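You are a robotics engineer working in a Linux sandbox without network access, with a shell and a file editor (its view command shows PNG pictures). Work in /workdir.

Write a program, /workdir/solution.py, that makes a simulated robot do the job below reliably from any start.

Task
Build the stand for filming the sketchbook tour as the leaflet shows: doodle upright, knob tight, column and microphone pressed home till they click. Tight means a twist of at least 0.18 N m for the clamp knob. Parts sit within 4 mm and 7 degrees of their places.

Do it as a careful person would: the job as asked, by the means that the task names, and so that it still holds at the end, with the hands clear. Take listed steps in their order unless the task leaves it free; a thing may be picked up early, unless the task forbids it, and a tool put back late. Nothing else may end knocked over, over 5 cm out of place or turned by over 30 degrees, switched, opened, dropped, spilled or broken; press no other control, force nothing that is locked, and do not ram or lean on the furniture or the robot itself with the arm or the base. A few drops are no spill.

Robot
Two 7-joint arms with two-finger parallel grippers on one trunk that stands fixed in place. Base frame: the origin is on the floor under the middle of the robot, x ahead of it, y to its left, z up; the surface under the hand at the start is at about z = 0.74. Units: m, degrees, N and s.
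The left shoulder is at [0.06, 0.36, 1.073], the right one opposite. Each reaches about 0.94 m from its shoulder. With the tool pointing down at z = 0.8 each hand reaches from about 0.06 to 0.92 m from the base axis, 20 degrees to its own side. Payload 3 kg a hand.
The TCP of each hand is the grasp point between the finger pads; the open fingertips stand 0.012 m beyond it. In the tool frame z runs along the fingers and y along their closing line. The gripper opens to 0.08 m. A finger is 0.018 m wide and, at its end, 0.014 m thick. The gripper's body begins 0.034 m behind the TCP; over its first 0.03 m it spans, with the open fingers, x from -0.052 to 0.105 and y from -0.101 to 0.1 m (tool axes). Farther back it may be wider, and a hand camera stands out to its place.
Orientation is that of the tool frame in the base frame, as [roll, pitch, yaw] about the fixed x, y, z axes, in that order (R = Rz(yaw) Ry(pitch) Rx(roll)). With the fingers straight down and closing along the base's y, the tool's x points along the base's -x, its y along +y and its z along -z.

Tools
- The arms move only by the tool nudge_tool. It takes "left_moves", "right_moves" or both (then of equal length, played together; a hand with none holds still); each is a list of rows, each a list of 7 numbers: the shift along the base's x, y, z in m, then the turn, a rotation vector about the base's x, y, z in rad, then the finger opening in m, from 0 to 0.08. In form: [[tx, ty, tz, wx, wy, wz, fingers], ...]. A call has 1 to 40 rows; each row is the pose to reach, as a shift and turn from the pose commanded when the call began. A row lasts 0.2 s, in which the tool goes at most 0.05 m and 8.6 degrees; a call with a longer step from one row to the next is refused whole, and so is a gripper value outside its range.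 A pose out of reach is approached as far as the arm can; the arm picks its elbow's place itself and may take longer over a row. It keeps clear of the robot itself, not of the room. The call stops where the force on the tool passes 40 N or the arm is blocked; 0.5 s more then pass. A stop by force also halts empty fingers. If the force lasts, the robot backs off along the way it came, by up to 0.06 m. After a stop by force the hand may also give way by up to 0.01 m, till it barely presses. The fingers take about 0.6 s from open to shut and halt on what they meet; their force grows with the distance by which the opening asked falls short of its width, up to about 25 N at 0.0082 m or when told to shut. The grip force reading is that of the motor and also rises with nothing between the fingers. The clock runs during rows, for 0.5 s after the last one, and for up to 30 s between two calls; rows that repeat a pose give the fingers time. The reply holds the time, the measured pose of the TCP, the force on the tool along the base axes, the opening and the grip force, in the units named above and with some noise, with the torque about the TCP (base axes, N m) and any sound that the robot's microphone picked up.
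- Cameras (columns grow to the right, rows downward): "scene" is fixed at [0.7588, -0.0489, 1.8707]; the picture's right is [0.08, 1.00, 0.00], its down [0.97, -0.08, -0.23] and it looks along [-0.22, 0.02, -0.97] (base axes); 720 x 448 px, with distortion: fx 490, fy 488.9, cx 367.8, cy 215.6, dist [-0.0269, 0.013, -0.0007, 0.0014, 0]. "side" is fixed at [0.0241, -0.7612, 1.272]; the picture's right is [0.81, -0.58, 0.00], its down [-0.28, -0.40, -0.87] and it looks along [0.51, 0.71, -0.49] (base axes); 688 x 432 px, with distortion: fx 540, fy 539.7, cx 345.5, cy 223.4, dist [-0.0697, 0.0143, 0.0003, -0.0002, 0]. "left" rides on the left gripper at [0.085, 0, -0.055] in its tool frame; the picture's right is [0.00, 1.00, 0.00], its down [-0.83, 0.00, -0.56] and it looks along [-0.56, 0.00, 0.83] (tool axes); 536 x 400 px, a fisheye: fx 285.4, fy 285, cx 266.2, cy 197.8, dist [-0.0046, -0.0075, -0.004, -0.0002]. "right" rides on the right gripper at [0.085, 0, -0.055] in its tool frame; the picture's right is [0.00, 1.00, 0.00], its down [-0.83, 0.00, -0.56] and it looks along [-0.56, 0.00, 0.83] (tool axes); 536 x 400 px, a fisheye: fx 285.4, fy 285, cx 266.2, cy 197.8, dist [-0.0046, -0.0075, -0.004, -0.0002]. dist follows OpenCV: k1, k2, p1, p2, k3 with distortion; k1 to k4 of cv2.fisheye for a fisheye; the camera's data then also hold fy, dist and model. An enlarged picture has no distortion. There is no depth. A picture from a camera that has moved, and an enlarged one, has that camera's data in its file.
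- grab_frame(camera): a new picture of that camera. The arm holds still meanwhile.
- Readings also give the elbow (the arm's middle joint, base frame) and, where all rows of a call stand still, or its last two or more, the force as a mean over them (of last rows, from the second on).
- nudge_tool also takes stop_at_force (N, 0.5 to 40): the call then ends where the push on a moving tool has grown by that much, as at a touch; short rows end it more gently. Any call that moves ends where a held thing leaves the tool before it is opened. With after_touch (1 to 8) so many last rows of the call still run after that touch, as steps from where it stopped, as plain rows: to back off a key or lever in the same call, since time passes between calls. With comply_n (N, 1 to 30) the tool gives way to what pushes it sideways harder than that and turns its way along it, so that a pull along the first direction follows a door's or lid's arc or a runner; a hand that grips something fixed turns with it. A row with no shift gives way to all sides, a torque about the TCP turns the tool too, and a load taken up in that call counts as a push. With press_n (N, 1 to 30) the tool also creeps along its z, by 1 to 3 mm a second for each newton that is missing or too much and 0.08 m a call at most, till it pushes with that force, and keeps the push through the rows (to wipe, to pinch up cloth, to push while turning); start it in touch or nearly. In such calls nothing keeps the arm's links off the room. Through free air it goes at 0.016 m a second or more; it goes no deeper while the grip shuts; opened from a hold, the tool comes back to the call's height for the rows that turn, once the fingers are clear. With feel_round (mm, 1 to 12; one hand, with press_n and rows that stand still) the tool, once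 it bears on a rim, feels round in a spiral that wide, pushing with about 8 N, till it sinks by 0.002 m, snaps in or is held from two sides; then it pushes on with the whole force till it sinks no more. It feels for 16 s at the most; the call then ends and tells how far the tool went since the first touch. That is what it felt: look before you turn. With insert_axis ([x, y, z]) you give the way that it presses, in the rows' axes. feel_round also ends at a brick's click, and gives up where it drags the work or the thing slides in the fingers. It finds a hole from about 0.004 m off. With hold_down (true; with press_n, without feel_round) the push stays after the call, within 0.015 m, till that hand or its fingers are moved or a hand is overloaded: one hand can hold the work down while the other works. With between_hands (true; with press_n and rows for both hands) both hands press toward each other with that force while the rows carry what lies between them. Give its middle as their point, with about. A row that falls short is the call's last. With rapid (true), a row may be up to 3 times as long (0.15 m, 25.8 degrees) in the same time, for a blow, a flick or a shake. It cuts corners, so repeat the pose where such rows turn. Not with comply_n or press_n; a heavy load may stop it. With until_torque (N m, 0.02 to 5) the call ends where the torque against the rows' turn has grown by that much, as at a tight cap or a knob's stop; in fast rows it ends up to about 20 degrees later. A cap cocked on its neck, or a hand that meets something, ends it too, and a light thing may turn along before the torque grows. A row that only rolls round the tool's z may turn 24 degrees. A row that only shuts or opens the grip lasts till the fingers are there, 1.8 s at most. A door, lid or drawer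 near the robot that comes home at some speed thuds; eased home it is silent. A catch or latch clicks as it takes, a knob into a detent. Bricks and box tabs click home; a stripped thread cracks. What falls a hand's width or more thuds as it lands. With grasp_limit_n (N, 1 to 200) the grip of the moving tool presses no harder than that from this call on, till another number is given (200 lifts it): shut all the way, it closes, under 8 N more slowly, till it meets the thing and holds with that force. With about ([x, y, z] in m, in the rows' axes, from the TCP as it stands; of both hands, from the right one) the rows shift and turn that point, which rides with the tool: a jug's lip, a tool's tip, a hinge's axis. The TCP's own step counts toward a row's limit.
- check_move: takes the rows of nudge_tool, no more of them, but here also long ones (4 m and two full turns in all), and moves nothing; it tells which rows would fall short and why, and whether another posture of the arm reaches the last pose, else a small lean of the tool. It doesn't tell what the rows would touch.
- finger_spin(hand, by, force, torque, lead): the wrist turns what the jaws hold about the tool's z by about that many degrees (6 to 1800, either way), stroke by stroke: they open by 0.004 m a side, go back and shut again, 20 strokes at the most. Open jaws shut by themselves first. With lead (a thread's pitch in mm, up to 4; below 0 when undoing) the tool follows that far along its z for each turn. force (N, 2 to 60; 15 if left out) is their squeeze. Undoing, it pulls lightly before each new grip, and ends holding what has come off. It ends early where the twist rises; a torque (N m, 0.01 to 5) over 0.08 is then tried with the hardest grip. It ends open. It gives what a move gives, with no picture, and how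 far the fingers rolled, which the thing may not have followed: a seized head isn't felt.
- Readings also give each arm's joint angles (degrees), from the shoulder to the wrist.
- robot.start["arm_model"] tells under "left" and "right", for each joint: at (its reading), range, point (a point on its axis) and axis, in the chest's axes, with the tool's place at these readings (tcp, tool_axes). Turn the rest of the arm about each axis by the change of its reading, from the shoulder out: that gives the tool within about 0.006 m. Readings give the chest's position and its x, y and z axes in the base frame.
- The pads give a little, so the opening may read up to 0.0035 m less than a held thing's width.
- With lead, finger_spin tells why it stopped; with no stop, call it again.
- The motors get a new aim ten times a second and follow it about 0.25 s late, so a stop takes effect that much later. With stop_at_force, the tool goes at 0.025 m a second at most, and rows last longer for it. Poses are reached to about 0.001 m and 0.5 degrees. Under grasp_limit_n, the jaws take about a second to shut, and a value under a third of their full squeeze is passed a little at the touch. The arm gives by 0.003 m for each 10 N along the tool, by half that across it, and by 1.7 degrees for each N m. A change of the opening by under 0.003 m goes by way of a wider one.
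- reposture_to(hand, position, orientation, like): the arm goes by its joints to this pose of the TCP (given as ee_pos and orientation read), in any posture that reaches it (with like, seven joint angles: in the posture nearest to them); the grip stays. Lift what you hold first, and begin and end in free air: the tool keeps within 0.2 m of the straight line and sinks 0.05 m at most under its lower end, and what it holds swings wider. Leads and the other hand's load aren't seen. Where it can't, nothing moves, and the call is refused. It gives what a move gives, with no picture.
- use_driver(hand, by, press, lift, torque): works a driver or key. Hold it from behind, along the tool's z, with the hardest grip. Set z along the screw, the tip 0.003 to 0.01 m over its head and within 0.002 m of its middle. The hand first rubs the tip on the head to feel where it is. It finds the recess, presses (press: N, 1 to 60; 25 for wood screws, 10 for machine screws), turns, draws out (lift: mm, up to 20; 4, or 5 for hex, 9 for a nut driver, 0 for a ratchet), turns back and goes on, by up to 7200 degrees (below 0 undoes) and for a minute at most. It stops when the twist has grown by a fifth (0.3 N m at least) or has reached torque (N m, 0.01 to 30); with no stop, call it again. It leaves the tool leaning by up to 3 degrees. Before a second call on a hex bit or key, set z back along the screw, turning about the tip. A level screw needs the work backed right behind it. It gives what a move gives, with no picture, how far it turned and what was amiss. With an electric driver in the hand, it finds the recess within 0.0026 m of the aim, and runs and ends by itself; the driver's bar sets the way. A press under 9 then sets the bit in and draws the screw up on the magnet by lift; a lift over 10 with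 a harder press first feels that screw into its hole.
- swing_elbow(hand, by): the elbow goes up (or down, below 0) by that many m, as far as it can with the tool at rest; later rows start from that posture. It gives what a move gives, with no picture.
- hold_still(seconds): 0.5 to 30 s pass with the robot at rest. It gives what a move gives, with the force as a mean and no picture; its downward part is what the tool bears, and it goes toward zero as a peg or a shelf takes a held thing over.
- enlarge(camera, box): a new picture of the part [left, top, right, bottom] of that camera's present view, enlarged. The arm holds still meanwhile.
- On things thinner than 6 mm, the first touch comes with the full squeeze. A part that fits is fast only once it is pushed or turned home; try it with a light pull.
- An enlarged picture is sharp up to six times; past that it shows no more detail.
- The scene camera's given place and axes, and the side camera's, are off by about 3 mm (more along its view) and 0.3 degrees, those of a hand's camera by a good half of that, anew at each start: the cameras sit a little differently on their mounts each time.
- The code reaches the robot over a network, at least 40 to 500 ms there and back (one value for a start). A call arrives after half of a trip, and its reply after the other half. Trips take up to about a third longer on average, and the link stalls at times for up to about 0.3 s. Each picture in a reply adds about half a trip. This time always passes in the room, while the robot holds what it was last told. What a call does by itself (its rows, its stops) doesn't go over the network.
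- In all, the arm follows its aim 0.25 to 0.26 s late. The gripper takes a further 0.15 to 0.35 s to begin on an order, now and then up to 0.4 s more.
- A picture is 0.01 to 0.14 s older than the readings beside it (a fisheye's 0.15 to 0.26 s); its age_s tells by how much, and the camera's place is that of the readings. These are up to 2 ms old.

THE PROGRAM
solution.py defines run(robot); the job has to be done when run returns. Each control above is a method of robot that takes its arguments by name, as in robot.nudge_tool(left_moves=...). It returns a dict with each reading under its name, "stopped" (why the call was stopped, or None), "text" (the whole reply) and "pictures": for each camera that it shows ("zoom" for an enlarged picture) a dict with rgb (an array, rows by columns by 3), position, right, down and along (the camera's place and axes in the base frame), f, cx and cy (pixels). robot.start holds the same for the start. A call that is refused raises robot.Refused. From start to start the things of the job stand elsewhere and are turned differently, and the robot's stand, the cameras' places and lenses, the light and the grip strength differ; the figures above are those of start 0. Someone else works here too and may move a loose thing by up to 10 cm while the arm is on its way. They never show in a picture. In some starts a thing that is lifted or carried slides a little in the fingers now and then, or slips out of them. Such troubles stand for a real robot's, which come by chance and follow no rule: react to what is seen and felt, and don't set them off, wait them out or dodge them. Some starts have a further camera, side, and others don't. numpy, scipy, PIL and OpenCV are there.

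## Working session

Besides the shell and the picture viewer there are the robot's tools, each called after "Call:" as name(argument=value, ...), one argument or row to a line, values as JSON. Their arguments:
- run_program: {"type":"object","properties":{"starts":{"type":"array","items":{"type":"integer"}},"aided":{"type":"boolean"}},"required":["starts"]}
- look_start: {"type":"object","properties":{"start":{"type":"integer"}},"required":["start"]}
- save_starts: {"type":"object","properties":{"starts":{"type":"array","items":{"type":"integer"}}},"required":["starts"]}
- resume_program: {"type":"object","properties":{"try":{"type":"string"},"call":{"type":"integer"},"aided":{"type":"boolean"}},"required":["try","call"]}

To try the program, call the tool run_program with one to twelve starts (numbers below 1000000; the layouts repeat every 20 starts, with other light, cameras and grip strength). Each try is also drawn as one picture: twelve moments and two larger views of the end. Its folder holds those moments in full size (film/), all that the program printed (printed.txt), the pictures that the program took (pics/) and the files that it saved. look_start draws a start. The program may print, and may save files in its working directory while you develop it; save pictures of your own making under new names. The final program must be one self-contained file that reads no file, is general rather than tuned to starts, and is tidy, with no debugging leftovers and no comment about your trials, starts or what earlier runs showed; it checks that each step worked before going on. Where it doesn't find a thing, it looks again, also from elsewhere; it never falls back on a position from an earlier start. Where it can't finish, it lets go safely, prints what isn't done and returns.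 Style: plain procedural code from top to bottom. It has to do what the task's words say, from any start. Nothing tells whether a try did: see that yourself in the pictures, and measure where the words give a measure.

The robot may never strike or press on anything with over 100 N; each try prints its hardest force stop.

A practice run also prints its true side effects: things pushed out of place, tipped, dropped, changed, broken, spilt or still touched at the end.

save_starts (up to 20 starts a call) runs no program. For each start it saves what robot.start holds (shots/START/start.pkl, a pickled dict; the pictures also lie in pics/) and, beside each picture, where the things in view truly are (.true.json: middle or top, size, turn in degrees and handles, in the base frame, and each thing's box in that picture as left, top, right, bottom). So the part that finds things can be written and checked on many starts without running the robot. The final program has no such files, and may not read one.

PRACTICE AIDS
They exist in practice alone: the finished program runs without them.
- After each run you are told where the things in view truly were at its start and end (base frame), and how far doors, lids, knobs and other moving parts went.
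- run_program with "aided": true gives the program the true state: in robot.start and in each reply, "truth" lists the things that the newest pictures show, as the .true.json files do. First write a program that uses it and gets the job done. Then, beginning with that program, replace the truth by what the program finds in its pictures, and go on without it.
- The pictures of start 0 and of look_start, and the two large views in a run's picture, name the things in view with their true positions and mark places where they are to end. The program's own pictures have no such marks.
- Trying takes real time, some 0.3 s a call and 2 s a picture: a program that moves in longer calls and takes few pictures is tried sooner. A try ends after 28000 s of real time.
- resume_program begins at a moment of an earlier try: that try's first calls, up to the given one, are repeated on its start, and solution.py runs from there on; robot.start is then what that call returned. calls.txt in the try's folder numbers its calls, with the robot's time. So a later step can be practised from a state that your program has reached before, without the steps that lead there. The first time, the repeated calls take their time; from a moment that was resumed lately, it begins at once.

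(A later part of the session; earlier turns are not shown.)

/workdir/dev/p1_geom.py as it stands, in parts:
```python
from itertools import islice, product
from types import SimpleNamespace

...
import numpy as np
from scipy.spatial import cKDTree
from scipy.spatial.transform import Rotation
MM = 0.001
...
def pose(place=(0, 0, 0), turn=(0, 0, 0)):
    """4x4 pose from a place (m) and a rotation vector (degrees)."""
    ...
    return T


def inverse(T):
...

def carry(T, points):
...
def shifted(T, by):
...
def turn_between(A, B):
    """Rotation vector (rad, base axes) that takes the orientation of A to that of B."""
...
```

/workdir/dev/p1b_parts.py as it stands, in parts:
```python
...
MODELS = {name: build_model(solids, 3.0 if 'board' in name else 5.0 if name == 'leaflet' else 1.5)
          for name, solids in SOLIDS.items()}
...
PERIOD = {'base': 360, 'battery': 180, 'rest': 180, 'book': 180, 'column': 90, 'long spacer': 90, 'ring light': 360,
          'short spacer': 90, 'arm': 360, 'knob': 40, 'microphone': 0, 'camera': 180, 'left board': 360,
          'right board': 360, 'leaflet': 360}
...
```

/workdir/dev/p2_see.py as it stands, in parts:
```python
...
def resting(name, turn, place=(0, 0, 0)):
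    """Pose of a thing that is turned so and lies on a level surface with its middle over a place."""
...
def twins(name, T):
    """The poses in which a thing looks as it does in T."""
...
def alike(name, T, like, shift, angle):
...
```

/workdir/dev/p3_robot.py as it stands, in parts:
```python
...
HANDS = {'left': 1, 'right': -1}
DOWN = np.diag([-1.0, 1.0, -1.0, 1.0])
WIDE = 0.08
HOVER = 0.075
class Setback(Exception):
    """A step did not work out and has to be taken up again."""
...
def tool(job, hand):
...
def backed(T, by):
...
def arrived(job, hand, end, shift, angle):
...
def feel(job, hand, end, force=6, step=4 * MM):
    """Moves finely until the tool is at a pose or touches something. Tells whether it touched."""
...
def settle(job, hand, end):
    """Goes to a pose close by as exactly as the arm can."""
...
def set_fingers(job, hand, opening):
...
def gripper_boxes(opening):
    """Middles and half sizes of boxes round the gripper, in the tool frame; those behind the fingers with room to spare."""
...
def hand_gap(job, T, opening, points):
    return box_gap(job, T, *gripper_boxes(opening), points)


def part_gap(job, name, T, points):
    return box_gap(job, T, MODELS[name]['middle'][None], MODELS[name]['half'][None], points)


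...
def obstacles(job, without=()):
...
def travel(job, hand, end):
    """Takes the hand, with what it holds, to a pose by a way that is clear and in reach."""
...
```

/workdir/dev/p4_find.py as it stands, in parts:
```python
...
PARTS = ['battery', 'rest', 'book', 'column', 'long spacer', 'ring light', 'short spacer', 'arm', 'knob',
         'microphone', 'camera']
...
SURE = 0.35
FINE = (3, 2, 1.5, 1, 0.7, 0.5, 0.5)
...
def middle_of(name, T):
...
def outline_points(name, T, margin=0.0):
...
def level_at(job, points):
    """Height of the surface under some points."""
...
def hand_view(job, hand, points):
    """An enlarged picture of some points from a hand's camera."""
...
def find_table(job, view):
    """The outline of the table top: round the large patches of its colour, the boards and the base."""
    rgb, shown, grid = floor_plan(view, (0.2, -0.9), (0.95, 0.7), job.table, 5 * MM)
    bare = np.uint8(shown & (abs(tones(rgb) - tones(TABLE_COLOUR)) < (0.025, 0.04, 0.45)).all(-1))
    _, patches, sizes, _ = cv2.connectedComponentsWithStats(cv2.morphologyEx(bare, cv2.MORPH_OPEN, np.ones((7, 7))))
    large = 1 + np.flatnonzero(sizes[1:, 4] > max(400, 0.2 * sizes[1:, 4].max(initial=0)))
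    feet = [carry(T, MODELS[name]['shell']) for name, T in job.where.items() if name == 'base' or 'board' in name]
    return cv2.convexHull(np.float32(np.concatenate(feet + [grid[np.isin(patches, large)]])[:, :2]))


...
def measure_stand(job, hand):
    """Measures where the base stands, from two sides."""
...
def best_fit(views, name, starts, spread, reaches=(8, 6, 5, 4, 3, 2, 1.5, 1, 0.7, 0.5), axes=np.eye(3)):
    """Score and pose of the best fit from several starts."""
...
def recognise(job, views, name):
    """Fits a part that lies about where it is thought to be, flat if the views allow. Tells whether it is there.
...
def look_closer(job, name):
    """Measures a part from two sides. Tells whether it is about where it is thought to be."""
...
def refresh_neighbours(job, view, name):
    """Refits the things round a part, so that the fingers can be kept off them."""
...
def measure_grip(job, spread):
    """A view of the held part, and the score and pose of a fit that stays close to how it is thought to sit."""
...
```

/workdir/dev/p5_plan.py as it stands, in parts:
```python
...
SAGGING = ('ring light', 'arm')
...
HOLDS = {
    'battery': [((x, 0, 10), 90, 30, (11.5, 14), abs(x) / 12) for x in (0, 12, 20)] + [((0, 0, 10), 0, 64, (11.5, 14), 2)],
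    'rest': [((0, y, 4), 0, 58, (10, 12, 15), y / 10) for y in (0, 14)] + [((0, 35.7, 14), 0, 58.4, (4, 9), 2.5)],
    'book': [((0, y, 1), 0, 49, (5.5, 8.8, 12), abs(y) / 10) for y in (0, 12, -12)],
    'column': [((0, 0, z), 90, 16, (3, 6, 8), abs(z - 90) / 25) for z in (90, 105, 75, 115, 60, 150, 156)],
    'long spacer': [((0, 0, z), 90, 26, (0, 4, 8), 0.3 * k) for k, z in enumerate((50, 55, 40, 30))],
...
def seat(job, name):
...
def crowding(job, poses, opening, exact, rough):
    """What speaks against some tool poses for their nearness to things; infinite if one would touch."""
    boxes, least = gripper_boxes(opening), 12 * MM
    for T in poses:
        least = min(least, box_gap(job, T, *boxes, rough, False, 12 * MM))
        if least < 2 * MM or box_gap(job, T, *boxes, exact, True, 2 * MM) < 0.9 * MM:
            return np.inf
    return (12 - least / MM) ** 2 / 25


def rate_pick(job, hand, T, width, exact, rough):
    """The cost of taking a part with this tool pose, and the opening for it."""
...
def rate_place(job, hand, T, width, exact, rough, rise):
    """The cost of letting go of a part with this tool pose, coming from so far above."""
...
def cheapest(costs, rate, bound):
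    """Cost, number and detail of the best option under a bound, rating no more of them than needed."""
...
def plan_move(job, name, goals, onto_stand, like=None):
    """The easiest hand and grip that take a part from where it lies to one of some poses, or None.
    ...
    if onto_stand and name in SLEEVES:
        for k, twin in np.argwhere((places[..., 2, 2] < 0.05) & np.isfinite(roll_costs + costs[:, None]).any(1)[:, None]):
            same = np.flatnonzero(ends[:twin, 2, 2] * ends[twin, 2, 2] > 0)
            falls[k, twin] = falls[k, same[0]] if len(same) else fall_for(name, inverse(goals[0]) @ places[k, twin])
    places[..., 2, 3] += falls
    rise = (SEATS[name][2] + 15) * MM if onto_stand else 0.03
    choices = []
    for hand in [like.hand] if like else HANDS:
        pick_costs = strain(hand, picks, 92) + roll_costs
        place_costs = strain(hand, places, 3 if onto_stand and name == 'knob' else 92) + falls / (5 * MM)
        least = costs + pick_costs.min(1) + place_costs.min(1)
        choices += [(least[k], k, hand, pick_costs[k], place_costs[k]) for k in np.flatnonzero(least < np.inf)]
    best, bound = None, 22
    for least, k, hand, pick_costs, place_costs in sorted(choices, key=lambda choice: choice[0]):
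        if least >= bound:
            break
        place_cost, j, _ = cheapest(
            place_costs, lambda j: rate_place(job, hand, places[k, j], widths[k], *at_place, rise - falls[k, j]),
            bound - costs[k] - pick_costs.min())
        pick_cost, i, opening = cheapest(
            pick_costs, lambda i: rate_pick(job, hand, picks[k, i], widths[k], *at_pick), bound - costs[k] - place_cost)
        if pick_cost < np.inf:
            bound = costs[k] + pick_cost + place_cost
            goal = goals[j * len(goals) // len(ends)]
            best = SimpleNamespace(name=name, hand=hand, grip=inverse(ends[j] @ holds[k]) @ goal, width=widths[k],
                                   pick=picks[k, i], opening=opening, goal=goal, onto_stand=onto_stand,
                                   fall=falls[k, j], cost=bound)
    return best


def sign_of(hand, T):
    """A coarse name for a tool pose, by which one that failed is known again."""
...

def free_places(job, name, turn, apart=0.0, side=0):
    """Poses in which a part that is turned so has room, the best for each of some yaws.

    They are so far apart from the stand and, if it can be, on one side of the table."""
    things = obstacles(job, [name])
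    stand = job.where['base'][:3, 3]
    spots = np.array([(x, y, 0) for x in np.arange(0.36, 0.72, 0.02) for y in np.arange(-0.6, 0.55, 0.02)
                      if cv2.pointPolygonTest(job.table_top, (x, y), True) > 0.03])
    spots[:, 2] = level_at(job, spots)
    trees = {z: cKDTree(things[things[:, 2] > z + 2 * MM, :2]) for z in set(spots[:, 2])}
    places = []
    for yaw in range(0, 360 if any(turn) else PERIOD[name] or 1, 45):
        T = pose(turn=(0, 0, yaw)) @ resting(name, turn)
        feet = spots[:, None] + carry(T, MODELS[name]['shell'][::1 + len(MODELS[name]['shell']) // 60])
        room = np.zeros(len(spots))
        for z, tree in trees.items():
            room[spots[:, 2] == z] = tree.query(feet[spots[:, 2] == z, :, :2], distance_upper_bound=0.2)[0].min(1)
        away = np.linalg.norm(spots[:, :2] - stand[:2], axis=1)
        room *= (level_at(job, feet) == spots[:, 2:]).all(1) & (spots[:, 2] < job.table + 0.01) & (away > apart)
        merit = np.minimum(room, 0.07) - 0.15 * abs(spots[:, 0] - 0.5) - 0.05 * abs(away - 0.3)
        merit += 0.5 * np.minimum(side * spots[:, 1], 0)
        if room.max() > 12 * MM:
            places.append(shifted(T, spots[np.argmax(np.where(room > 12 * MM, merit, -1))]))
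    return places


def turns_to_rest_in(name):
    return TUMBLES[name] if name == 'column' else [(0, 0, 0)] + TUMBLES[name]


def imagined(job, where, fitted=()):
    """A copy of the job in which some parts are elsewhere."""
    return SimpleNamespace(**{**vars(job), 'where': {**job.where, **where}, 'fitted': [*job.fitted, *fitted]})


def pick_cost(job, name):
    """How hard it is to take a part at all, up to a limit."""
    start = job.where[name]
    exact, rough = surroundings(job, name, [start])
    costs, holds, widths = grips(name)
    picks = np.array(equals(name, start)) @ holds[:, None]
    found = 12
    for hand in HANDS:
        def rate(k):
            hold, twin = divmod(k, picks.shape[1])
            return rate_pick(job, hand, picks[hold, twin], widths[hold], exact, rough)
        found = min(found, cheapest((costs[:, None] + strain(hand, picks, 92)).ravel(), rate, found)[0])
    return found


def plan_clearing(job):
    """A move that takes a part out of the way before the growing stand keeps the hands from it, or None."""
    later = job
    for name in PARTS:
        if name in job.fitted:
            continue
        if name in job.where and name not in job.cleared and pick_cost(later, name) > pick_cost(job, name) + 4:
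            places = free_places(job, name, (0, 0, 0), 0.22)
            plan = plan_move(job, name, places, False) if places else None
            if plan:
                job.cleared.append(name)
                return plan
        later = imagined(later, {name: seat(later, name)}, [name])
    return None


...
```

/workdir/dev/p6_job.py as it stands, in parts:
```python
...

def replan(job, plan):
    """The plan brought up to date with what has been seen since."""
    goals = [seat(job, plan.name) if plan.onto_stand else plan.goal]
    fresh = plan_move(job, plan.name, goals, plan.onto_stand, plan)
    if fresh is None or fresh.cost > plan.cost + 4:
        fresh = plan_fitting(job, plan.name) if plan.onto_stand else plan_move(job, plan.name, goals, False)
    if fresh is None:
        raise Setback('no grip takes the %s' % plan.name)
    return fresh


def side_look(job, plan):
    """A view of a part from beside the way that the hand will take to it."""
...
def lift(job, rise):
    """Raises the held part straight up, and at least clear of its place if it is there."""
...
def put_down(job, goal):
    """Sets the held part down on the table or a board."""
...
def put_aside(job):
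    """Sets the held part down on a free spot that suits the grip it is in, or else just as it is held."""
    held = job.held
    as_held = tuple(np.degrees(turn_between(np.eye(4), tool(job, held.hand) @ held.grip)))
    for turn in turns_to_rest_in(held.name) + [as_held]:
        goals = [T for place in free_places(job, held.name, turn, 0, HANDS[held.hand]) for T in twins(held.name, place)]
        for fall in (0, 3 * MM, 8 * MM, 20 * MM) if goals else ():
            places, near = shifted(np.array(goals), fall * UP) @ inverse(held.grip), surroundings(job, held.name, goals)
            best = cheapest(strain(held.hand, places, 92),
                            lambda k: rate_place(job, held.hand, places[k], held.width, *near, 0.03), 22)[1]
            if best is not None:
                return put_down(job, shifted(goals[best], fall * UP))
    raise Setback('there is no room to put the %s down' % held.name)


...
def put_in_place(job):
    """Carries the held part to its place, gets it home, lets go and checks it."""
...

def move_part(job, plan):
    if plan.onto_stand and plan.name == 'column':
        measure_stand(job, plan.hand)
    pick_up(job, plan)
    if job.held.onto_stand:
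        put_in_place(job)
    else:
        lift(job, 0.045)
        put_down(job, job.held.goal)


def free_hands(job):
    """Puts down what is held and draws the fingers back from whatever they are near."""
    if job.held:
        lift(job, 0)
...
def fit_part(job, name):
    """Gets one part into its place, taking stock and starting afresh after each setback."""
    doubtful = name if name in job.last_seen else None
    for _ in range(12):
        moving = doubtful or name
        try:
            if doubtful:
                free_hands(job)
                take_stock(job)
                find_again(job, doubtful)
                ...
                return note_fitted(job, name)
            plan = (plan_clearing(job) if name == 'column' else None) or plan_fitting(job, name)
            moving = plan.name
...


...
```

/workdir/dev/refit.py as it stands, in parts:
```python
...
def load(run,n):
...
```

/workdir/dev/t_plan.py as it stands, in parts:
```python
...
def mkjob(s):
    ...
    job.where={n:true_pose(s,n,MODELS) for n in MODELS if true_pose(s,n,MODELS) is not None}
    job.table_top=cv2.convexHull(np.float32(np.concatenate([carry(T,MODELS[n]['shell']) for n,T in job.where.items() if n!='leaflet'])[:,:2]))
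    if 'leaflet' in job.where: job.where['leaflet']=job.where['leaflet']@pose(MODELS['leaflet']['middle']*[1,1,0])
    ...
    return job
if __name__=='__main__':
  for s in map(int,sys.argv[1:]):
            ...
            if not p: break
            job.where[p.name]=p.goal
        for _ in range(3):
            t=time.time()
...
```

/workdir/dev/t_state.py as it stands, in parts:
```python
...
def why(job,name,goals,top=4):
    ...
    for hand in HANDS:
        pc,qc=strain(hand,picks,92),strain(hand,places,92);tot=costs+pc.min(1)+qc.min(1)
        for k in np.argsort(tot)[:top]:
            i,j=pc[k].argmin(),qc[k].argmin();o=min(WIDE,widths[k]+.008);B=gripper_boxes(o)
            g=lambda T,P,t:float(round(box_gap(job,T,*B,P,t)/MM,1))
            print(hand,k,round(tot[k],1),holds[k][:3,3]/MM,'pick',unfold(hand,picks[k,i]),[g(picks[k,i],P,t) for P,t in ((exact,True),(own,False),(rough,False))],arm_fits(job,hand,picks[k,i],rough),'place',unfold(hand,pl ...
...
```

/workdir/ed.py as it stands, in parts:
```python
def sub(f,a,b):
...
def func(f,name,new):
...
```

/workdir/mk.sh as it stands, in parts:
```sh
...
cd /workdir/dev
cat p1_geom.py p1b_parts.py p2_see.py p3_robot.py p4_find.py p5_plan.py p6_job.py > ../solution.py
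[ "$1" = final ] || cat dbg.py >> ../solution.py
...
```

View /tmp/tab.png

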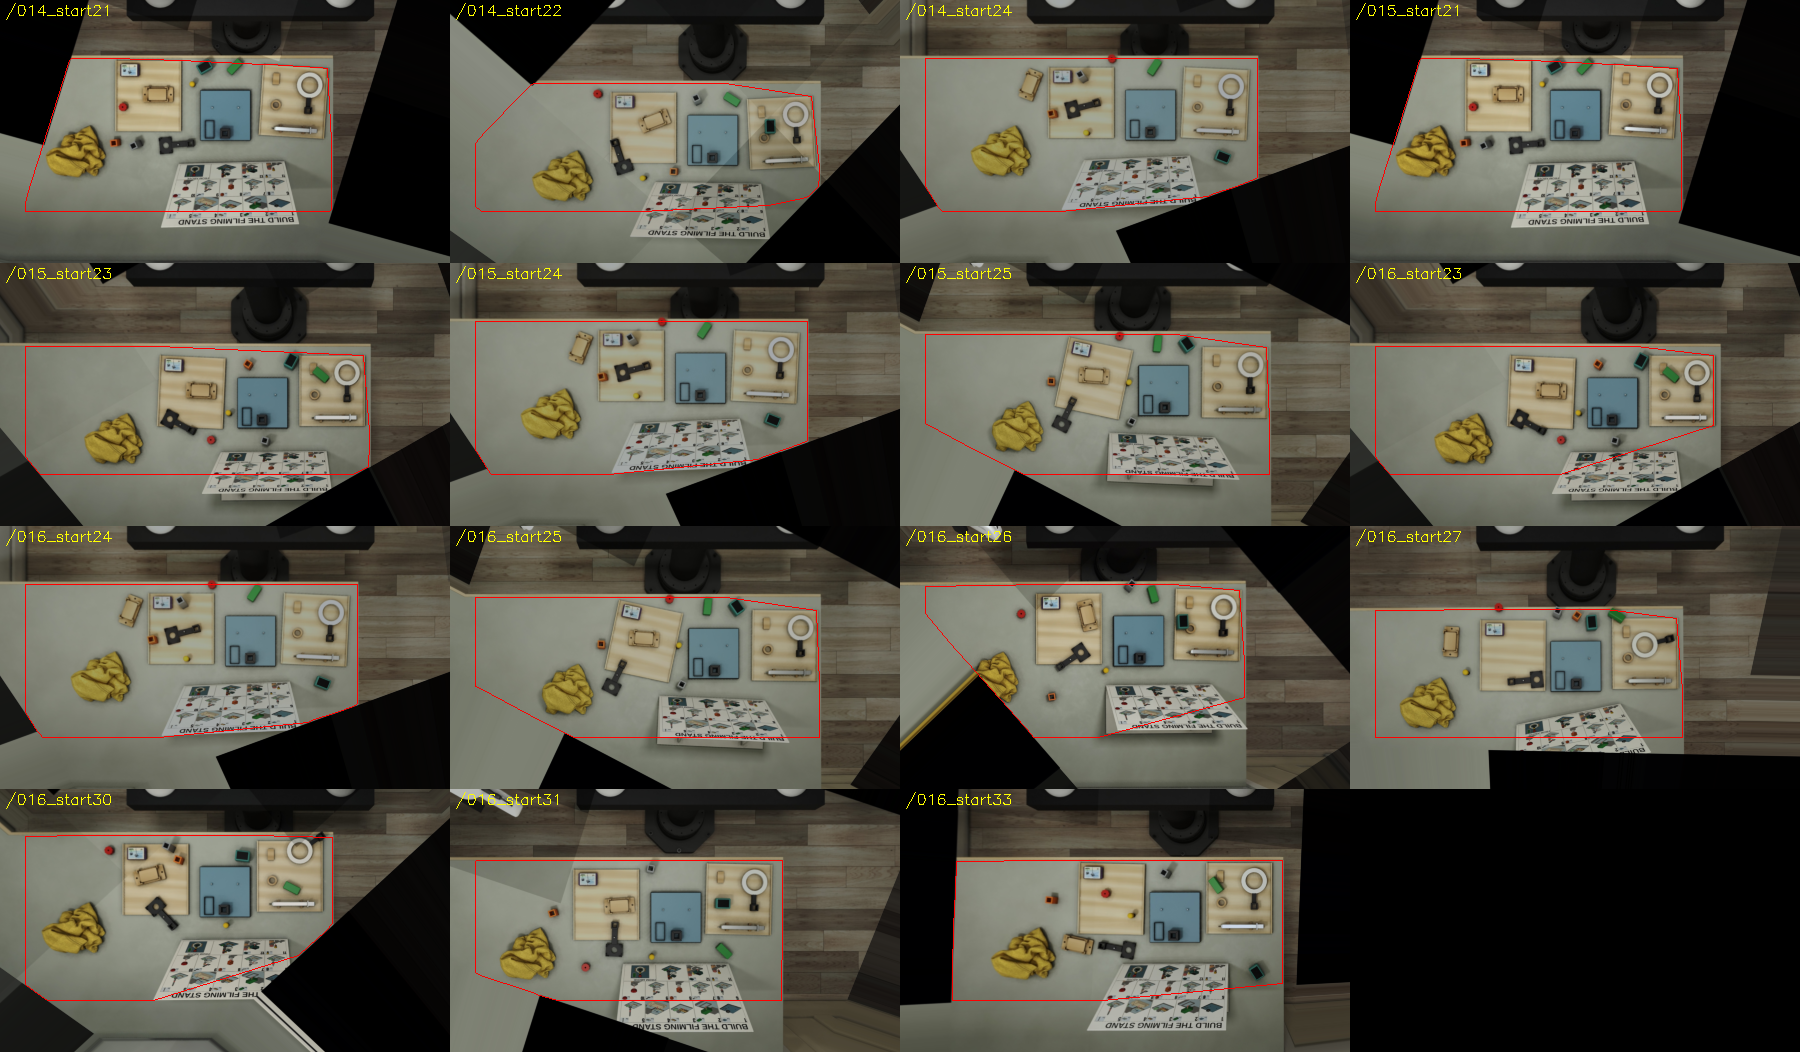

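```bash
cd /workdir; cat > /tmp/e3.py <<'EOF'
from ed import *
sub('p1_geom.py',"from itertools import islice, product\n","from functools import lru_cache\nfrom itertools import islice, product\n")
sub('p1_geom.py',"from scipy.spatial import cKDTree","from scipy.spatial import ConvexHull, cKDTree")
sub('p4_find.py','''"""The outline of the table top: round the large patches of its colour, the boards and the base."""''','''"""The edges (outward normal, offset) of the table top: round the large patches of its colour, the boards and the base."""''')
sub('p4_find.py',"return cv2.convexHull(np.float32(np.concatenate(feet + [grid[np.isin(patches, large)]])[:, :2]))","return ConvexHull(np.concatenate(feet + [grid[np.isin(patches, large)]])[:, :2]).equations")
func('p5_plan.py','grips','''
@lru_cache(None)
def grips(name):
    """All ways to hold a part: what speaks against each, the tool's pose in the part's frame, and the width."""
    found = []
    for middle, across, width, shorts, cost in HOLDS[name]:
        site = pose(np.array(middle) * MM, (0, 0, across - 90))
        boxes = gripper_boxes(min(WIDE, (width + 8) * MM))
        for quarter, more, flip in product(range(0, 360, 90), (-30, -15, -7.5, 0, 7.5, 15, 30, 45), (0, 180)):
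            T = site @ pose(turn=(0, quarter + more, 0)) @ DOWN @ pose(turn=(0, 0, flip))
            collar_hidden = name in SAGGING and inverse(T)[0, 3] < 0
            for k, short in enumerate(shorts):
                if box_gap(backed(T, short * MM), *boxes, MODELS[name]['shell']) > 0.9 * MM:
                    found.append((cost + 0.8 * k + (more != 0) + 4 * collar_hidden, backed(T, short * MM), width * MM))
    return [np.array(column) for column in zip(*found)]
''')
func('p3_robot.py','box_gap','''
def box_gap(T, middles, halves, points, floor=-np.inf, far=25 * MM):
    """The least gap between boxes that ride on a pose and some points or a floor, up to a far one."""
    centres, extents = carry(T, middles), halves @ abs(T[:3, :3]).T
    low, high = (centres - extents).min(0), (centres + extents).max(0)
    gap = min(far, low[2] - floor)
    near = points[points[:, 2] > low[2] - far]
    near = carry(inverse(T), near[((near > low - far) & (near < high + far)).all(1)]).T
    if near.size:
        x, y, z = (abs(near[k] - middles[:, k, None]) - halves[:, k, None] for k in range(3))
        gap = min(gap, np.maximum(np.maximum(x, y), z).min())
    return gap
''')
sub('p3_robot.py',"return box_gap(job, T, *gripper_boxes(opening), points)","return box_gap(T, *gripper_boxes(opening), points, job.table)")
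sub('p3_robot.py',"return box_gap(job, T, MODELS[name]['middle'][None], MODELS[name]['half'][None], points)","return box_gap(T, MODELS[name]['middle'][None], MODELS[name]['half'][None], points, job.table)")
sub('p5_plan.py',"least = min(least, box_gap(job, T, *boxes, rough, False, 12 * MM))","least = min(least, box_gap(T, *boxes, rough, far=12 * MM))")
sub('p5_plan.py',"box_gap(job, T, *boxes, exact, True, 2 * MM)","box_gap(T, *boxes, exact, job.table, 2 * MM)")
func('p5_plan.py','strain','''
def strain(job, hand, poses, steepest=92):
    """How awkward each of many tool poses is for an arm; infinite if out of reach or in the table."""
    lean = np.degrees(np.arccos(np.clip(-poses[..., 2, 2], -1, 1)))
    wrist = poses[..., :2, 3] - 0.207 * poses[..., :2, 2] - (0.06, 0.36 * HANDS[hand])
    yaw = np.arctan2(-poses[..., 1, 0] - poses[..., 0, 1], poses[..., 1, 1] - poses[..., 0, 0])
    twist = (np.degrees(yaw - np.arctan2(wrist[..., 1], wrist[..., 0])) + 40 * HANDS[hand] + 180) % 360 - 180
    reach = np.linalg.norm(wrist, axis=-1)
    middles, halves = gripper_boxes(0.02)
    low = poses[..., 2, 3] + (poses[..., 2, :3] @ middles.T - abs(poses[..., 2, :3]) @ halves.T).min(-1)
    cost = (lean / 32) ** 2 + (twist / 140) ** 4 + (twist / 200) ** 2 + (reach / 0.76) ** 6
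    return np.where((lean < steepest) & (reach < 0.81) & (low > job.table), cost, np.inf)
''')
sub('p5_plan.py',"pick_costs = strain(hand, picks, 92) + roll_costs","pick_costs = strain(job, hand, picks) + roll_costs")
sub('p5_plan.py',"place_costs = strain(hand, places, 3 if","place_costs = strain(job, hand, places, 3 if")
sub('p5_plan.py',"strain(hand, picks, 92)).ravel()","strain(job, hand, picks)).ravel()")
sub('p6_job.py',"strain(held.hand, places, 92)","strain(job, held.hand, places)")
sub('p5_plan.py','''        place_cost, j, _ = cheapest(
            place_costs, lambda j: rate_place(job, hand, places[k, j], widths[k], *at_place, rise - falls[k, j]),
            bound - costs[k] - pick_costs.min())
        pick_cost, i, opening = cheapest(
            pick_costs, lambda i: rate_pick(job, hand, picks[k, i], widths[k], *at_pick), bound - costs[k] - place_cost)
        if pick_cost < np.inf:
''','''        pick_cost, i, opening = cheapest(
            pick_costs, lambda i: rate_pick(job, hand, picks[k, i], widths[k], *at_pick),
            bound - costs[k] - place_costs.min())
        place_cost, j, _ = cheapest(
            place_costs, lambda j: rate_place(job, hand, places[k, j], widths[k], *at_place, rise - falls[k, j]),
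            bound - costs[k] - pick_cost)
        if place_cost < np.inf:
''')
sub('p5_plan.py',"pick=picks[k, i], opening=opening, goal=goal,","pick=picks[k, i], opening=opening, start=start, goal=goal,")
func('p5_plan.py','free_places','''
def free_places(job, name, turn, apart=0.0, side=0):
    """Poses in which a part that is turned so has room, the best for each of some yaws.

    They are so far apart from the stand and, if it can be, on one side of the table."""
    things = obstacles(job, [name])
    stand = job.where['base'][:3, 3]
    spots = np.array([(x, y, 0) for x in np.arange(0.34, 0.76, 0.02) for y in np.arange(-0.72, 0.55, 0.02)])
    spots[:, 2] = level_at(job, spots)
    inside = -spots[:, :2] @ job.table_top[:, :2].T - job.table_top[:, 2]
    trees = {z: cKDTree(things[things[:, 2] > z + 2 * MM, :2]) for z in set(spots[:, 2])}
    tall = cKDTree(things[things[:, 2] > job.table + 0.028, :2]).query(spots[:, :2])[0]
    away = np.linalg.norm(spots[:, :2] - stand[:2], axis=1)
    places = []
    for yaw in range(0, 360 if any(turn) else PERIOD[name] or 1, 45):
        T = pose(turn=(0, 0, yaw)) @ resting(name, turn)
        outline = carry(T, MODELS[name]['shell'][::1 + len(MODELS[name]['shell']) // 60])
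        feet, room = spots[:, None] + outline, np.zeros(len(spots))
        to_edge = (inside - (outline[:, :2] @ job.table_top[:, :2].T).max(0)).min(1)
        level = (level_at(job, feet) == spots[:, 2:]).all(1) & (spots[:, 2] < job.table + 0.01)
        for z, tree in trees.items():
            some = (spots[:, 2] == z) & level & (away > apart) & (to_edge > 0.03)
            room[some] = tree.query(feet[some, :, :2], distance_upper_bound=0.06)[0].min(1)
        merit = np.minimum(room, 0.06) + 0.5 * np.minimum(tall, 0.16) + 0.5 * np.minimum(to_edge, 0.08)
        merit += 0.5 * np.minimum(side * spots[:, 1], 0) - 0.1 * abs(spots[:, 0] - 0.52) - 0.05 * abs(away - 0.3)
        if room.max() > 12 * MM:
            places.append(shifted(T, spots[np.argmax(np.where(room > 12 * MM, merit, -1))]))
    return places


def plan_aside(job, name, turn, apart=0.0):
    """A move that lays a part on a free spot, turned so, on the side of either hand; or None."""
    for side in (0, 1, -1):
        places = free_places(job, name, turn, apart, side)
        plan = plan_move(job, name, places, False) if places else None
        if plan:
            return plan
    return None
''')
sub('p5_plan.py','''            places = free_places(job, name, (0, 0, 0), 0.22)
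            plan = plan_move(job, name, places, False) if places else None
''','''            plan = plan_aside(job, name, (0, 0, 0), 0.22)
''')
func('p5_plan.py','plan_fitting','''
def uprightness(name, T):
    return max(twin[2, 2] for twin in twins(name, T))


def plan_fitting(job, name):
    """The next move of a part: to its place, or where that is hard, to a spot from which it is easier; or None."""
    best = plan_move(job, name, [seat(job, name)], True)
    bound = best.cost - 4 if best else np.inf
    for turn in turns_to_rest_in(name):
        first = plan_aside(job, name, turn) if bound > 5 else None
        if first:
            then = plan_move(imagined(job, {name: first.goal}), name, [seat(job, name)], True)
            gain = uprightness(name, first.goal) - uprightness(name, job.where[name])
            if then or gain > 0.3 or gain > -0.3 and name not in job.cleared:
                cost = 0.5 * first.cost + (then.cost if then else 60 - 20 * gain)
                if cost < bound:
                    best, bound = first, cost
        if best and bound < 35 and not any(turn):
            break
    return best


def plan_making_room(job, name):
    """A move that takes away the nearest loose part that keeps the hands from another one, or None."""
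    here = outline_points(name, job.where[name])
    gaps = {other: cKDTree(here).query(outline_points(other, job.where[other]))[0].min() for other in PARTS
            if other in job.where and other != name and other not in job.fitted + job.cleared}
    for other in sorted(gaps, key=gaps.get):
        for turn in turns_to_rest_in(other) if gaps[other] < 0.12 else []:
            plan = plan_aside(job, other, turn)
            if plan:
                return plan
    return None


def plan_next(job, name):
    """The next move toward getting a part into its place."""
    plan = (plan_clearing(job) if name == 'column' else None) or plan_fitting(job, name) or plan_making_room(job, name)
    if plan is None:
        raise Setback('no grip takes the %s toward its place' % name)
    return plan
''')
sub('p5_plan.py','''            if plan:
                job.cleared.append(name)
                return plan
''','''            if plan:
                return plan
''')
func('p6_job.py','replan','''
def replan(job, plan):
    """The plan brought up to date with what has been seen since; None if it no longer makes sense."""
    goals = [seat(job, plan.name) if plan.onto_stand else plan.goal]
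    fresh = plan_move(job, plan.name, goals, plan.onto_stand, plan)
    if fresh and fresh.cost < plan.cost + 4:
        if plan.onto_stand or alike(plan.name, fresh.start, plan.start, 15 * MM, 8):
            return fresh
    return None
''')
func('p6_job.py','pick_up','''
def approach(job, plan):
    """Takes the hand close over a part, measuring it from two sides. Gives the final plan, or None if a new one is due."""
    name, hand = plan.name, plan.hand
    views = [side_look(job, plan)]
    for _ in range(3):
        if not recognise(job, views, name):
            raise Setback('the %s is not where it was' % name)
        if len(views) == 1:
            refresh_neighbours(job, views[0], name)
        plan = replan(job, plan)
        if plan is None:
            if len(views) == 1 and not look_closer(job, name):
                raise Setback('the %s is not where it was' % name)
            return None
        job.opening[hand] = plan.opening
        if len(views) > 1 and arrived(job, hand, backed(plan.pick, HOVER), 12 * MM, 10):
            return plan
        travel(job, hand, backed(plan.pick, HOVER))
        views.append(hand_view(job, hand, outline_points(name, job.where[name], 10 * MM)))
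    return None


def pick_up(job, plan):
    """Shuts the fingers on a part that the hand is close over."""
    name, hand = plan.name, plan.hand
    set_fingers(job, hand, plan.opening)
    settle(job, hand, backed(plan.pick, HOVER - 0.025))
    if feel(job, hand, plan.pick) and not arrived(job, hand, plan.pick, 2 * MM, 2):
        job.shunned.append(sign_of(hand, plan.pick))
        raise Setback('the fingers met something on their way to the %s' % name)
    view = hand_view(job, hand, outline_points(name, job.where[name], 6 * MM))
    score, T = best_fit([view], name, [job.where[name]], (2, 2, 1, 1, 1, 3), FINE)
    if score < 0.8 * SURE:
        raise Setback('the %s is no longer between the fingers' % name)
    set_fingers(job, hand, 0)
    if abs(job.readings[hand + '_opening'] - plan.width + MM) > 3.5 * MM:
        job.shunned.append(sign_of(hand, plan.pick))
        raise Setback('the fingers did not close on the %s' % name)
    now = tool(job, hand)
    off = inverse(now) @ plan.pick
    plan.grip = pose(off[:3, 3] * [1, 0, 1], np.degrees(turn_between(np.eye(4), off)) * [0, 1, 0]) @ plan.grip
    job.held = plan
    del job.where[name]
    _, score, T = measure_grip(job, (1, 0.6, 0.3, 0.5, 1, 0.5))
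    if score > SURE:
        plan.grip = inverse(now) @ T
''')
func('p6_job.py','move_part','''
def move_part(job, plan):
    """Takes a part where a plan says, unless a closer look calls for a new plan."""
    if plan.onto_stand and plan.name == 'column':
        measure_stand(job, plan.hand)
    plan = approach(job, plan)
    if plan:
        pick_up(job, plan)
        if plan.onto_stand:
            return put_in_place(job)
        lift(job, 0.045)
        put_down(job, plan.goal)
        job.cleared.append(plan.name)
''')
sub('p6_job.py',"plan = (plan_clearing(job) if name == 'column' else None) or plan_fitting(job, name)","plan = plan_next(job, name)")
sub('p6_job.py',"    for _ in range(12):\n        moving = doubtful or name","    for _ in range(20):\n        moving = doubtful or name")
sub('t_plan.py',"job.table_top=cv2.convexHull(np.float32(np.concatenate([carry(T,MODELS[n]['shell']) for n,T in job.where.items() if n!='leaflet'])[:,:2]))","P=np.concatenate([carry(T,MODELS[n]['shell']) for n,T in job.where.items() if n!='leaflet'])[:,:2];job.table_top=ConvexHull(np.vstack([P,[[P[:,0].min(),-0.9],[0.9,-0.9]]])).equations")
sub('t_plan.py',"job.where[p.name]=p.goal\n        for _","job.where[p.name]=p.goal;job.cleared.append(p.name)\n        for _")
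s=open('/workdir/dev/t_state.py').read().replace("strain(hand,picks,92),strain(hand,places,92)","strain(job,hand,picks),strain(job,hand,places)").replace("box_gap(job,T,*B,P,t)","box_gap(T,*B,P,job.table if t else -9)");open('/workdir/dev/t_state.py','w').write(s)
EOF
PYTHONPATH=. python3 /tmp/e3.py; ./mk.sh; cat shots/0/pics/000_scene.true.json | python3 -c "
import json,sys
for t in json.load(sys.stdin): print(t['name'],t.get('centre'),t.get('size'))" 2>&1 | head -30
export OMP_NUM_THREADS=1; (timeout 500 python3 dev/t_plan.py 0 1 2 3 4 5 6 7 8 9 > /tmp/a.txt 2>&1 & timeout 500 python3 dev/t_plan.py 10 11 12 13 14 15 16 17 18 19 > /tmp/b.txt 2>&1; wait); cat /tmp/a.txt /tmp/b.txt
```

```text
2236 ../solution.py
Traceback (most recent call last):
  File "<string>", line 3, in <module>
    for t in json.load(sys.stdin): print(t['name'],t.get('centre'),t.get('size'))
                                         ~^^^^^^^^
TypeError: string indices must be integers, not 'str'
0 book:r 3.7 z6,x-0 ln0 f0 0s | CLEAR None 3s | colum:ASIDE l 7.4 z58,x0 ln15 f0 7s | colum:r 7.8 z94,x-7 ln30 f0 0s | long :r 7.9 z61,x-6 ln45 f0 0s | ring :l 5.4 z16,x-41 ln15 f0 0s | short:l 2.2 z30,x0 ln0 f8 0s | arm:r 6.8 z14,x-100 ln0 f0 0s
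1 CLEAR None 1s | colum:l 6.1 z92,x0 ln30 f0 0s | long :r 7.8 z61,x0 ln45 f0 0s | ring :r 4.0 z16,x-41 ln15 f0 0s | short:r 2.2 z30,x0 ln0 f8 0s | arm:r 5.4 z14,x-100 ln0 f0 0s
2 CLEAR None 1s | colum:l 8.1 z77,x0 ln30 f0 0s | long :l 8.0 z61,x-6 ln45 f0 0s | ring :l 5.7 z16,x-69 ln8 f0 0s | short:r 3.9 z30,x0 ln0 f8 0s
3 CLEAR None 2s | colum:l 6.5 z91,x0 ln30 f0 0s | long :ASIDE l 3.2 z50,x-0 ln8 f0 3s | long :r 8.0 z61,x-6 ln45 f0 0s | ring :l 5.0 z16,x-41 ln15 f0 0s | short:r 2.9 z30,x0 ln0 f8 0s | arm:r 5.4 z14,x-51 ln8 f0 0s | knob:r 7.3 z17,x0 ln7 f0 0s
4 CLEAR None 5s | colum:l 5.9 z91,x0 ln30 f0 0s | long :r 7.6 z61,x-6 ln45 f0 0s | ring :r 4.4 z14,x-100 ln0 f0 0s | short:r 2.1 z30,x0 ln0 f8 0s | arm:l 4.4 z16,x-47 ln15 f0 1s
5 CLEAR None 3s | colum:l 6.2 z91,x0 ln30 f0 0s | long :ASIDE r 1.2 z50,x0 ln0 f0 1s | long :r 7.8 z61,x-6 ln45 f0 0s | ring :l 4.9 z16,x-41 ln15 f0 0s | short:r 2.5 z30,x0 ln0 f8 0s
6 CLEAR None 1s | colum:l 5.9 z92,x0 ln30 f0 0s | long :r 7.6 z61,x-6 ln45 f0 0s | ring :r 4.2 z16,x-41 ln15 f0 0s | short:r 2.6 z30,x0 ln0 f8 0s
7 CLEAR None 1s | colum:l 6.9 z92,x0 ln30 f0 0s | long :r 8.0 z61,x-6 ln45 f0 0s | ring :l 3.8 z16,x-41 ln15 f0 0s | short:r 2.3 z30,x0 ln0 f8 0s
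8 CLEAR None 5s | colum:r 8.4 z91,x-3 ln15 f0 1s | long :r 7.5 z61,x-6 ln45 f0 0s | ring :l 3.7 z16,x-41 ln15 f0 0s | short:r 2.0 z30,x0 ln0 f8 0s | knob:ASIDE r 8.5 z17,x1 ln30 f0 1s | knob:r 0.5 z15,x0 ln0 f0 0s
9 CLEAR None 1s | colum:l 6.7 z91,x0 ln30 f0 0s | long :r 7.9 z61,x-6 ln45 f0 0s | ring :l 4.8 z16,x-41 ln15 f0 0s | short:r 2.4 z30,x0 ln0 f8 0s
10 CLEAR ('microphone', np.float64(0.5)) 10s | CLEAR None 3s | colum:l 5.8 z92,x0 ln30 f0 0s | long :r 7.3 z61,x0 ln45 f0 0s | short:l 2.8 z30,x0 ln0 f8 1s | arm:r 4.4 z14,x-50 ln0 f0 0s
11 batte:l 4.8 z21,x0 ln0 f0 1s | CLEAR None 2s | colum:l 7.0 z77,x0 ln30 f0 0s | long :r 7.8 z61,x-6 ln45 f0 0s | ring :r 4.2 z16,x-41 ln15 f0 0s | short:r 2.2 z30,x0 ln0 f8 0s
12 CLEAR None 2s | colum:l 6.5 z91,x0 ln30 f0 0s | long :r 8.2 z61,x-6 ln45 f0 0s | ring :l 4.6 z16,x-41 ln15 f0 0s | short:l 2.5 z30,x0 ln0 f8 0s
13 CLEAR None 8s | colum:l 6.0 z92,x0 ln30 f0 0s | long :l 7.8 z61,x-6 ln45 f0 0s | ring :l 5.0 z14,x-100 ln0 f0 0s | short:r 2.7 z30,x0 ln0 f8 0s
14 rest:r 4.0 z18,x0 ln0 f0 1s | CLEAR None 6s | colum:l 6.0 z92,x0 ln30 f0 0s | long :r 7.6 z61,x-6 ln45 f0 0s | ring :l 4.1 z16,x-41 ln15 f0 0s | short:r 2.0 z30,x0 ln0 f8 0s
15 book:r 4.8 z10,x0 ln0 f0 1s | CLEAR None 1s | colum:l 6.4 z92,x0 ln30 f0 0s | long :r 8.0 z61,x-6 ln45 f0 0s | ring :l 5.1 z14,x-100 ln0 f0 0s | short:r 2.7 z30,x0 ln0 f8 0s
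16 rest:r 7.7 z16,x0 ln15 f0 0s | CLEAR None 1s | colum:l 10.3 z107,x0 ln15 f0 2s | long :r 8.7 z61,x-6 ln45 f0 0s | ring :l 4.7 z16,x-41 ln15 f0 0s | short:r 2.5 z30,x0 ln0 f8 0s
17 CLEAR None 1s | colum:l 6.7 z107,x0 ln30 f0 0s | long :l 7.8 z61,x-6 ln45 f0 0s | ring :l 4.6 z16,x-41 ln15 f0 0s | short:r 2.8 z30,x0 ln0 f8 0s | arm:ASIDE r 8.2 z16,x-26 ln7 f0 1s | arm:r 1.4 z14,x-50 ln0 f0 0s
18 CLEAR None 2s | colum:l 6.1 z92,x0 ln30 f0 0s | long :l 8.8 z61,x-6 ln45 f0 0s | ring :l 5.1 z14,x-100 ln0 f0 0s | short:r 3.1 z30,x0 ln0 f8 0s
19 batte:r 4.2 z21,x-15 ln15 f0 2s | CLEAR None 9s | colum:l 5.9 z92,x0 ln30 f0 0s | long :r 7.4 z61,x0 ln45 f0 0s | ring :r 3.7 z16,x-41 ln15 f0 0s | short:r 1.8 z30,x0 ln0 f8 0s | knob:ASIDE r 3.7 z17,x1 ln30 f0 8s | knob:r 0.3 z15,x0 ln0 f0 0s
```

```bash
cd /workdir; cat > dev/t_drop.py <<'EOF'
import sys
_a=sys.argv[1:]; sys.argv=sys.argv[:1]
exec(open('/workdir/dev/t_plan.py').read().split("if __name__")[0])
def dropped(seed,names=PARTS):
    rng=np.random.default_rng(seed); s=seed%20; job=mkjob(s); name=names[rng.integers(len(names))]
    if any(n not in job.where for n in PARTS): return None
    for n in PARTS[:PARTS.index(name)]: job.where[n]=seat(job,n); job.fitted.append(n)
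    a,b=middle_of(name,job.where[name]),middle_of(name,seat(job,name))
    things=obstacles(job,[name]); tree=cKDTree(things)
    turns=turns_to_rest_in(name); k=rng.integers(len(turns))
    for _ in range(200):
        p=a+rng.random()*(b-a)+rng.normal(0,0.04,3); p[2]=level_at(job,p)
        T=pose(p,(0,0,rng.random()*360))@resting(name,turns[k])
        pts=carry(T,MODELS[name]['shell'])
        if (level_at(job,pts)>p[2]+1e-4).any() or (p[:2]@job.table_top[:,:2].T+job.table_top[:,2]).max()>0: continue
        high=pts[pts[:,2]>p[2]+0.004]
        near=things[(things[:,2]>p[2]+0.002)&(things[:,2]<pts[:,2].max())]
        if cKDTree(near[:,:2]).query(pts[:,:2])[0].min()<0.003: continue
        job.where[name]=T; return job,name,turns[k]
if __name__=='__main__':
  names=_a[2].split(',') if len(_a)>2 else PARTS
  for seed in range(int(_a[0]),int(_a[1])):
    r=dropped(seed,names)
    if not r: continue
    job,name,turn=r; o=[]; t=time.time(); rel=carry(inverse(job.where['base']),middle_of(name,job.where[name]))/MM
    ok=False
    for _ in range(7):
        try: p=plan_next(job,name)
        except Setback: break
        o.append('%s%s %.0f'%('' if p.name==name else p.name[:4]+':',p.hand[0]+('' if p.onto_stand else '>%.1f'%p.goal[2,2]),p.cost))
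        if p.onto_stand: ok=True; break
        job.where[p.name]=p.goal; job.cleared.append(p.name)
    print(seed,'ok  ' if ok else 'FAIL',name,turn,rel.round(),' | '.join(o),'%.0fs'%(time.time()-t),flush=True)
EOF
export OMP_NUM_THREADS=1; (timeout 560 python3 dev/t_drop.py 0 150 > /tmp/a.txt 2>&1 & timeout 560 python3 dev/t_drop.py 200 350 > /tmp/b.txt 2>&1; wait); cat /tmp/a.txt /tmp/b.txt | wc -l;  cat /tmp/a.txt /tmp/b.txt | grep -E 'FAIL|Error|\| .*\| | [0-9][0-9]+s' | sort -k3
```

```text
183
290 ok   book (0, 0, 0) [-125. -247.    9.] long:r>1.0 3 | l 5 18s
15 ok   camera (0, 90, 0) [-136.   40.   20.] l>0.6 5 | r 3 10s
260 ok   camera (180, 0, 0) [-135.  -84.   18.] r>-1.0 1 | r>0.0 7 | r>1.0 7 | r 1 11s
287 ok   camera (180, 0, 0) [-161.   81.   18.] r>-1.0 0 | r>0.0 7 | r>1.0 7 | r 1 11s
72 ok   camera (180, 0, 0) [-88.  84.  33.] l>0.0 6 | l>1.0 12 | l 1 11s
66 ok   camera (180, 0, 0) [-95.  -1.  33.] r>0.0 6 | l 7 22s
216 ok   camera (180, 0, 0) [27. 99. 33.] l>0.0 7 | l>1.0 8 | r 1 14s
33 ok   microphone (0, 0, 0) [40. 33. 35.] l>1.0 10 | l 0 56s
268 FAIL arm (179.8, 0, 8.6) [  15. -224.   13.] l>-1.0 2 | micr:r>1.0 2 | came:r>1.0 0 5s
5 FAIL arm (179.8, 0, 8.6) [  16. -258.   13.] r>-1.0 0 2s
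228 FAIL arm (179.8, 0, 8.6) [  21. -232.   13.] r>-1.0 0 | micr:r>1.0 0 2s
28 FAIL arm (179.8, 0, 8.6) [  23. -241.   13.] r>-1.0 0 | micr:r>1.0 0 3s
249 FAIL arm (179.8, 0, 8.6) [  23. -253.   13.] r>-1.0 1 1s
4 FAIL arm (179.8, 0, 8.6) [  27. -235.   13.] r>-1.0 3 2s
82 FAIL arm (179.8, 0, 8.6) [  36. -249.   13.] r>-1.0 1 2s
289 FAIL arm (179.8, 0, 8.6) [  53. -277.   13.] r>-1.0 1 2s
232 FAIL arm (179.8, 0, 8.6) [  86. -177.   13.] r>-1.0 1 2s
84 FAIL arm (179.8, 0, 8.6) [ -17. -188.   13.] r>-1.0 0 2s
276 FAIL arm (179.8, 0, 8.6) [ -60. -205.   13.] r>-1.0 1 | knob:r>1.0 0 3s
41 FAIL arm (179.8, 0, 8.6) [ 118. -106.    7.] r>-1.0 7 | knob:r>1.0 1 3s
23 FAIL battery (90, 0, 0) [-64. 188.  21.] r>0.0 4 12s
69 FAIL battery (90, 0, 0) [-74.  64.  29.] r>0.0 3 | book:r>1.0 2 7s
42 FAIL battery (90, 0, 0) [-79.  34.  29.] r>0.0 3 | knob:r>1.0 0 | book:r>1.0 3 10s
27 FAIL battery (90, 0, 0) [-80.  48.  29.] r>0.0 2 | book:r>1.0 6 | arm:r>1.0 1 12s
200 FAIL battery (90, 0, 0) [-96.  29.  29.] r>0.0 3 | rest:r>1.0 0 9s
57 FAIL battery (90, 0, 0) [118. 257.  15.] l>0.0 4 | ring:l>1.0 4 6s
212 FAIL battery (90, 0, 0) [128. 112.  15.] l>0.0 4 | ring:r>1.0 6 | came:r>1.0 1 | colu:l>0.0 1 10s
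77 FAIL battery (90, 0, 0) [85. 95. 29.] colu:l>0.0 0 8s
74 FAIL book (180, 0, 0) [ -31. -337.    9.] r>-1.0 1 | arm:r>1.0 0 3s
210 FAIL book (180, 0, 0) [ -43. -218.    9.] r>-1.0 3 2s
231 FAIL book (180, 0, 0) [ -51. -252.    9.] r>-1.0 1 | arm:r>1.0 1 3s
275 FAIL book (180, 0, 0) [ -67. -265.    9.] r>-1.0 4 2s
288 FAIL book (180, 0, 0) [ -88. -219.    9.] r>-1.0 1 2s
284 FAIL book (180, 0, 0) [-162. -105.    3.] knob:r>1.0 0 | arm:r>1.0 6 | long:r>1.0 0 18s
259 FAIL book (180, 0, 0) [-174. -304.    9.] r>-1.0 5 | arm:r>1.0 0 | micr:r>1.0 0 12s
55 FAIL camera (0, 90, 0) [-86.   6.  34.]  20s
254 FAIL column (90, 0, 0) [ 75. 123.  13.]  61s
10 FAIL knob (180, 0, 0) [  32. -123.    9.] r>-1.0 1 3s
220 FAIL knob (180, 0, 0) [  74. -184.   15.] l>-1.0 2 3s
262 FAIL knob (180, 0, 0) [ -29. -220.   15.] r>-1.0 1 3s
257 FAIL knob (180, 0, 0) [ -56. -173.   15.] l>-1.0 1 4s
17 FAIL knob (180, 0, 0) [ -61. -186.   15.] l>-1.0 1 4s
50 FAIL knob (180, 0, 0) [ -92. -275.   15.] r>-1.0 1 3s
217 FAIL knob (180, 0, 0) [ 21. -12.  23.]  39s
78 FAIL knob (90, 0, 0) [  11. -189.   22.] l>0.0 1 3s
282 FAIL knob (90, 0, 0) [ -12. -190.   22.] r>0.0 1 3s
237 FAIL knob (90, 0, 0) [ -84. -199.   22.] l>0.0 1 3s
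22 FAIL knob (90, 0, 0) [-102. -373.   22.] r>0.0 0 3s
67 FAIL knob (90, 0, 0) [-114. -253.   22.] r>0.0 0 3s
59 FAIL knob (90, 0, 0) [-186. -249.   16.] r>0.0 9 5s
204 FAIL knob (90, 0, 0) [-223. -100.   16.] l>0.0 1 3s
256 FAIL long spacer (90, 0, 0) [159. -25.  13.]  12s
252 FAIL microphone (84, 0, 0) [ 114. -149.   10.]  1s
208 FAIL microphone (84, 0, 0) [-17. -94.  25.] came:r>1.0 0 120s
226 FAIL microphone (84, 0, 0) [27. 21. 25.]  87s
219 FAIL rest (180, 0, 0) [   2. -271.   16.] r>-1.0 0 1s
79 FAIL rest (180, 0, 0) [  12. -276.   16.] r>-1.0 0 1s
213 FAIL rest (180, 0, 0) [  37. -239.   16.] r>-1.0 1 2s
37 FAIL rest (180, 0, 0) [ -25. -321.   16.] r>-1.0 2 | shor:r>1.0 0 8s
47 FAIL rest (180, 0, 0) [-123. -199.   16.] r>-1.0 0 | micr:r>1.0 0 | book:r>1.0 2 3s
255 FAIL rest (180, 0, 0) [-180.  -72.   10.] r>-1.0 1 | shor:r>1.0 0 2s
277 FAIL rest (180, 0, 0) [-56.  17.  24.] r>-1.0 1 | shor:r>1.0 0 7s
294 FAIL rest (180, 0, 0) [-66. -24.  24.] r>-1.0 0 | arm:r>1.0 0 8s
283 FAIL rest (180, 0, 0) [-82.   1.  24.] r>-1.0 1 | arm:r>1.0 4 3s
293 FAIL rest (180, 0, 0) [-90. -47.  24.] r>-1.0 0 2s
251 FAIL rest (180, 0, 0) [-96. -33.  24.] r>-1.0 0 | arm:r>1.0 1 | book:r>1.0 2 | shor:r>1.0 0 4s
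14 FAIL rest (180, 0, 0) [-96. -95.  24.] r>-1.0 0 | arm:r>1.0 0 8s
274 FAIL ring light (179.9, 0, 6.5) [-101.  317.   13.] r>-1.0 1 | arm:r>1.0 0 3s
205 FAIL ring light (179.9, 0, 6.5) [-101.  322.   13.] r>-1.0 3 2s
46 FAIL ring light (179.9, 0, 6.5) [-102.  336.   13.] r>-1.0 2 | knob:r>1.0 0 3s
229 FAIL ring light (179.9, 0, 6.5) [-122.  317.   13.] r>-1.0 2 2s
206 FAIL ring light (179.9, 0, 6.5) [-129.  269.   13.] r>-1.0 1 | knob:r>1.0 0 3s
64 FAIL ring light (179.9, 0, 6.5) [-150.  339.   13.] r>-1.0 3 | shor:r>1.0 1 2s
248 FAIL ring light (179.9, 0, 6.5) [-158.  290.   13.] r>-1.0 1 2s
236 FAIL ring light (179.9, 0, 6.5) [-47. 314.  13.] r>-1.0 3 | knob:r>1.0 0 2s
43 FAIL ring light (179.9, 0, 6.5) [-56. 233.  13.] l>-1.0 0 3s
16 FAIL ring light (179.9, 0, 6.5) [-61. 318.  13.] r>-1.0 4 | knob:r>1.0 0 3s
1 FAIL ring light (179.9, 0, 6.5) [-87. 254.  13.] r>-1.0 0 | knob:r>1.0 1 | arm:r>1.0 5 5s
278 FAIL ring light (179.9, 0, 6.5) [-87. 263.  13.] r>-1.0 7 | knob:l>1.0 6 3s
63 FAIL ring light (179.9, 0, 6.5) [-95. 312.  13.] r>-1.0 9 | arm:r>1.0 4 3s
76 FAIL short spacer (90, 0, 0) [28. 49. 27.]  148s
```

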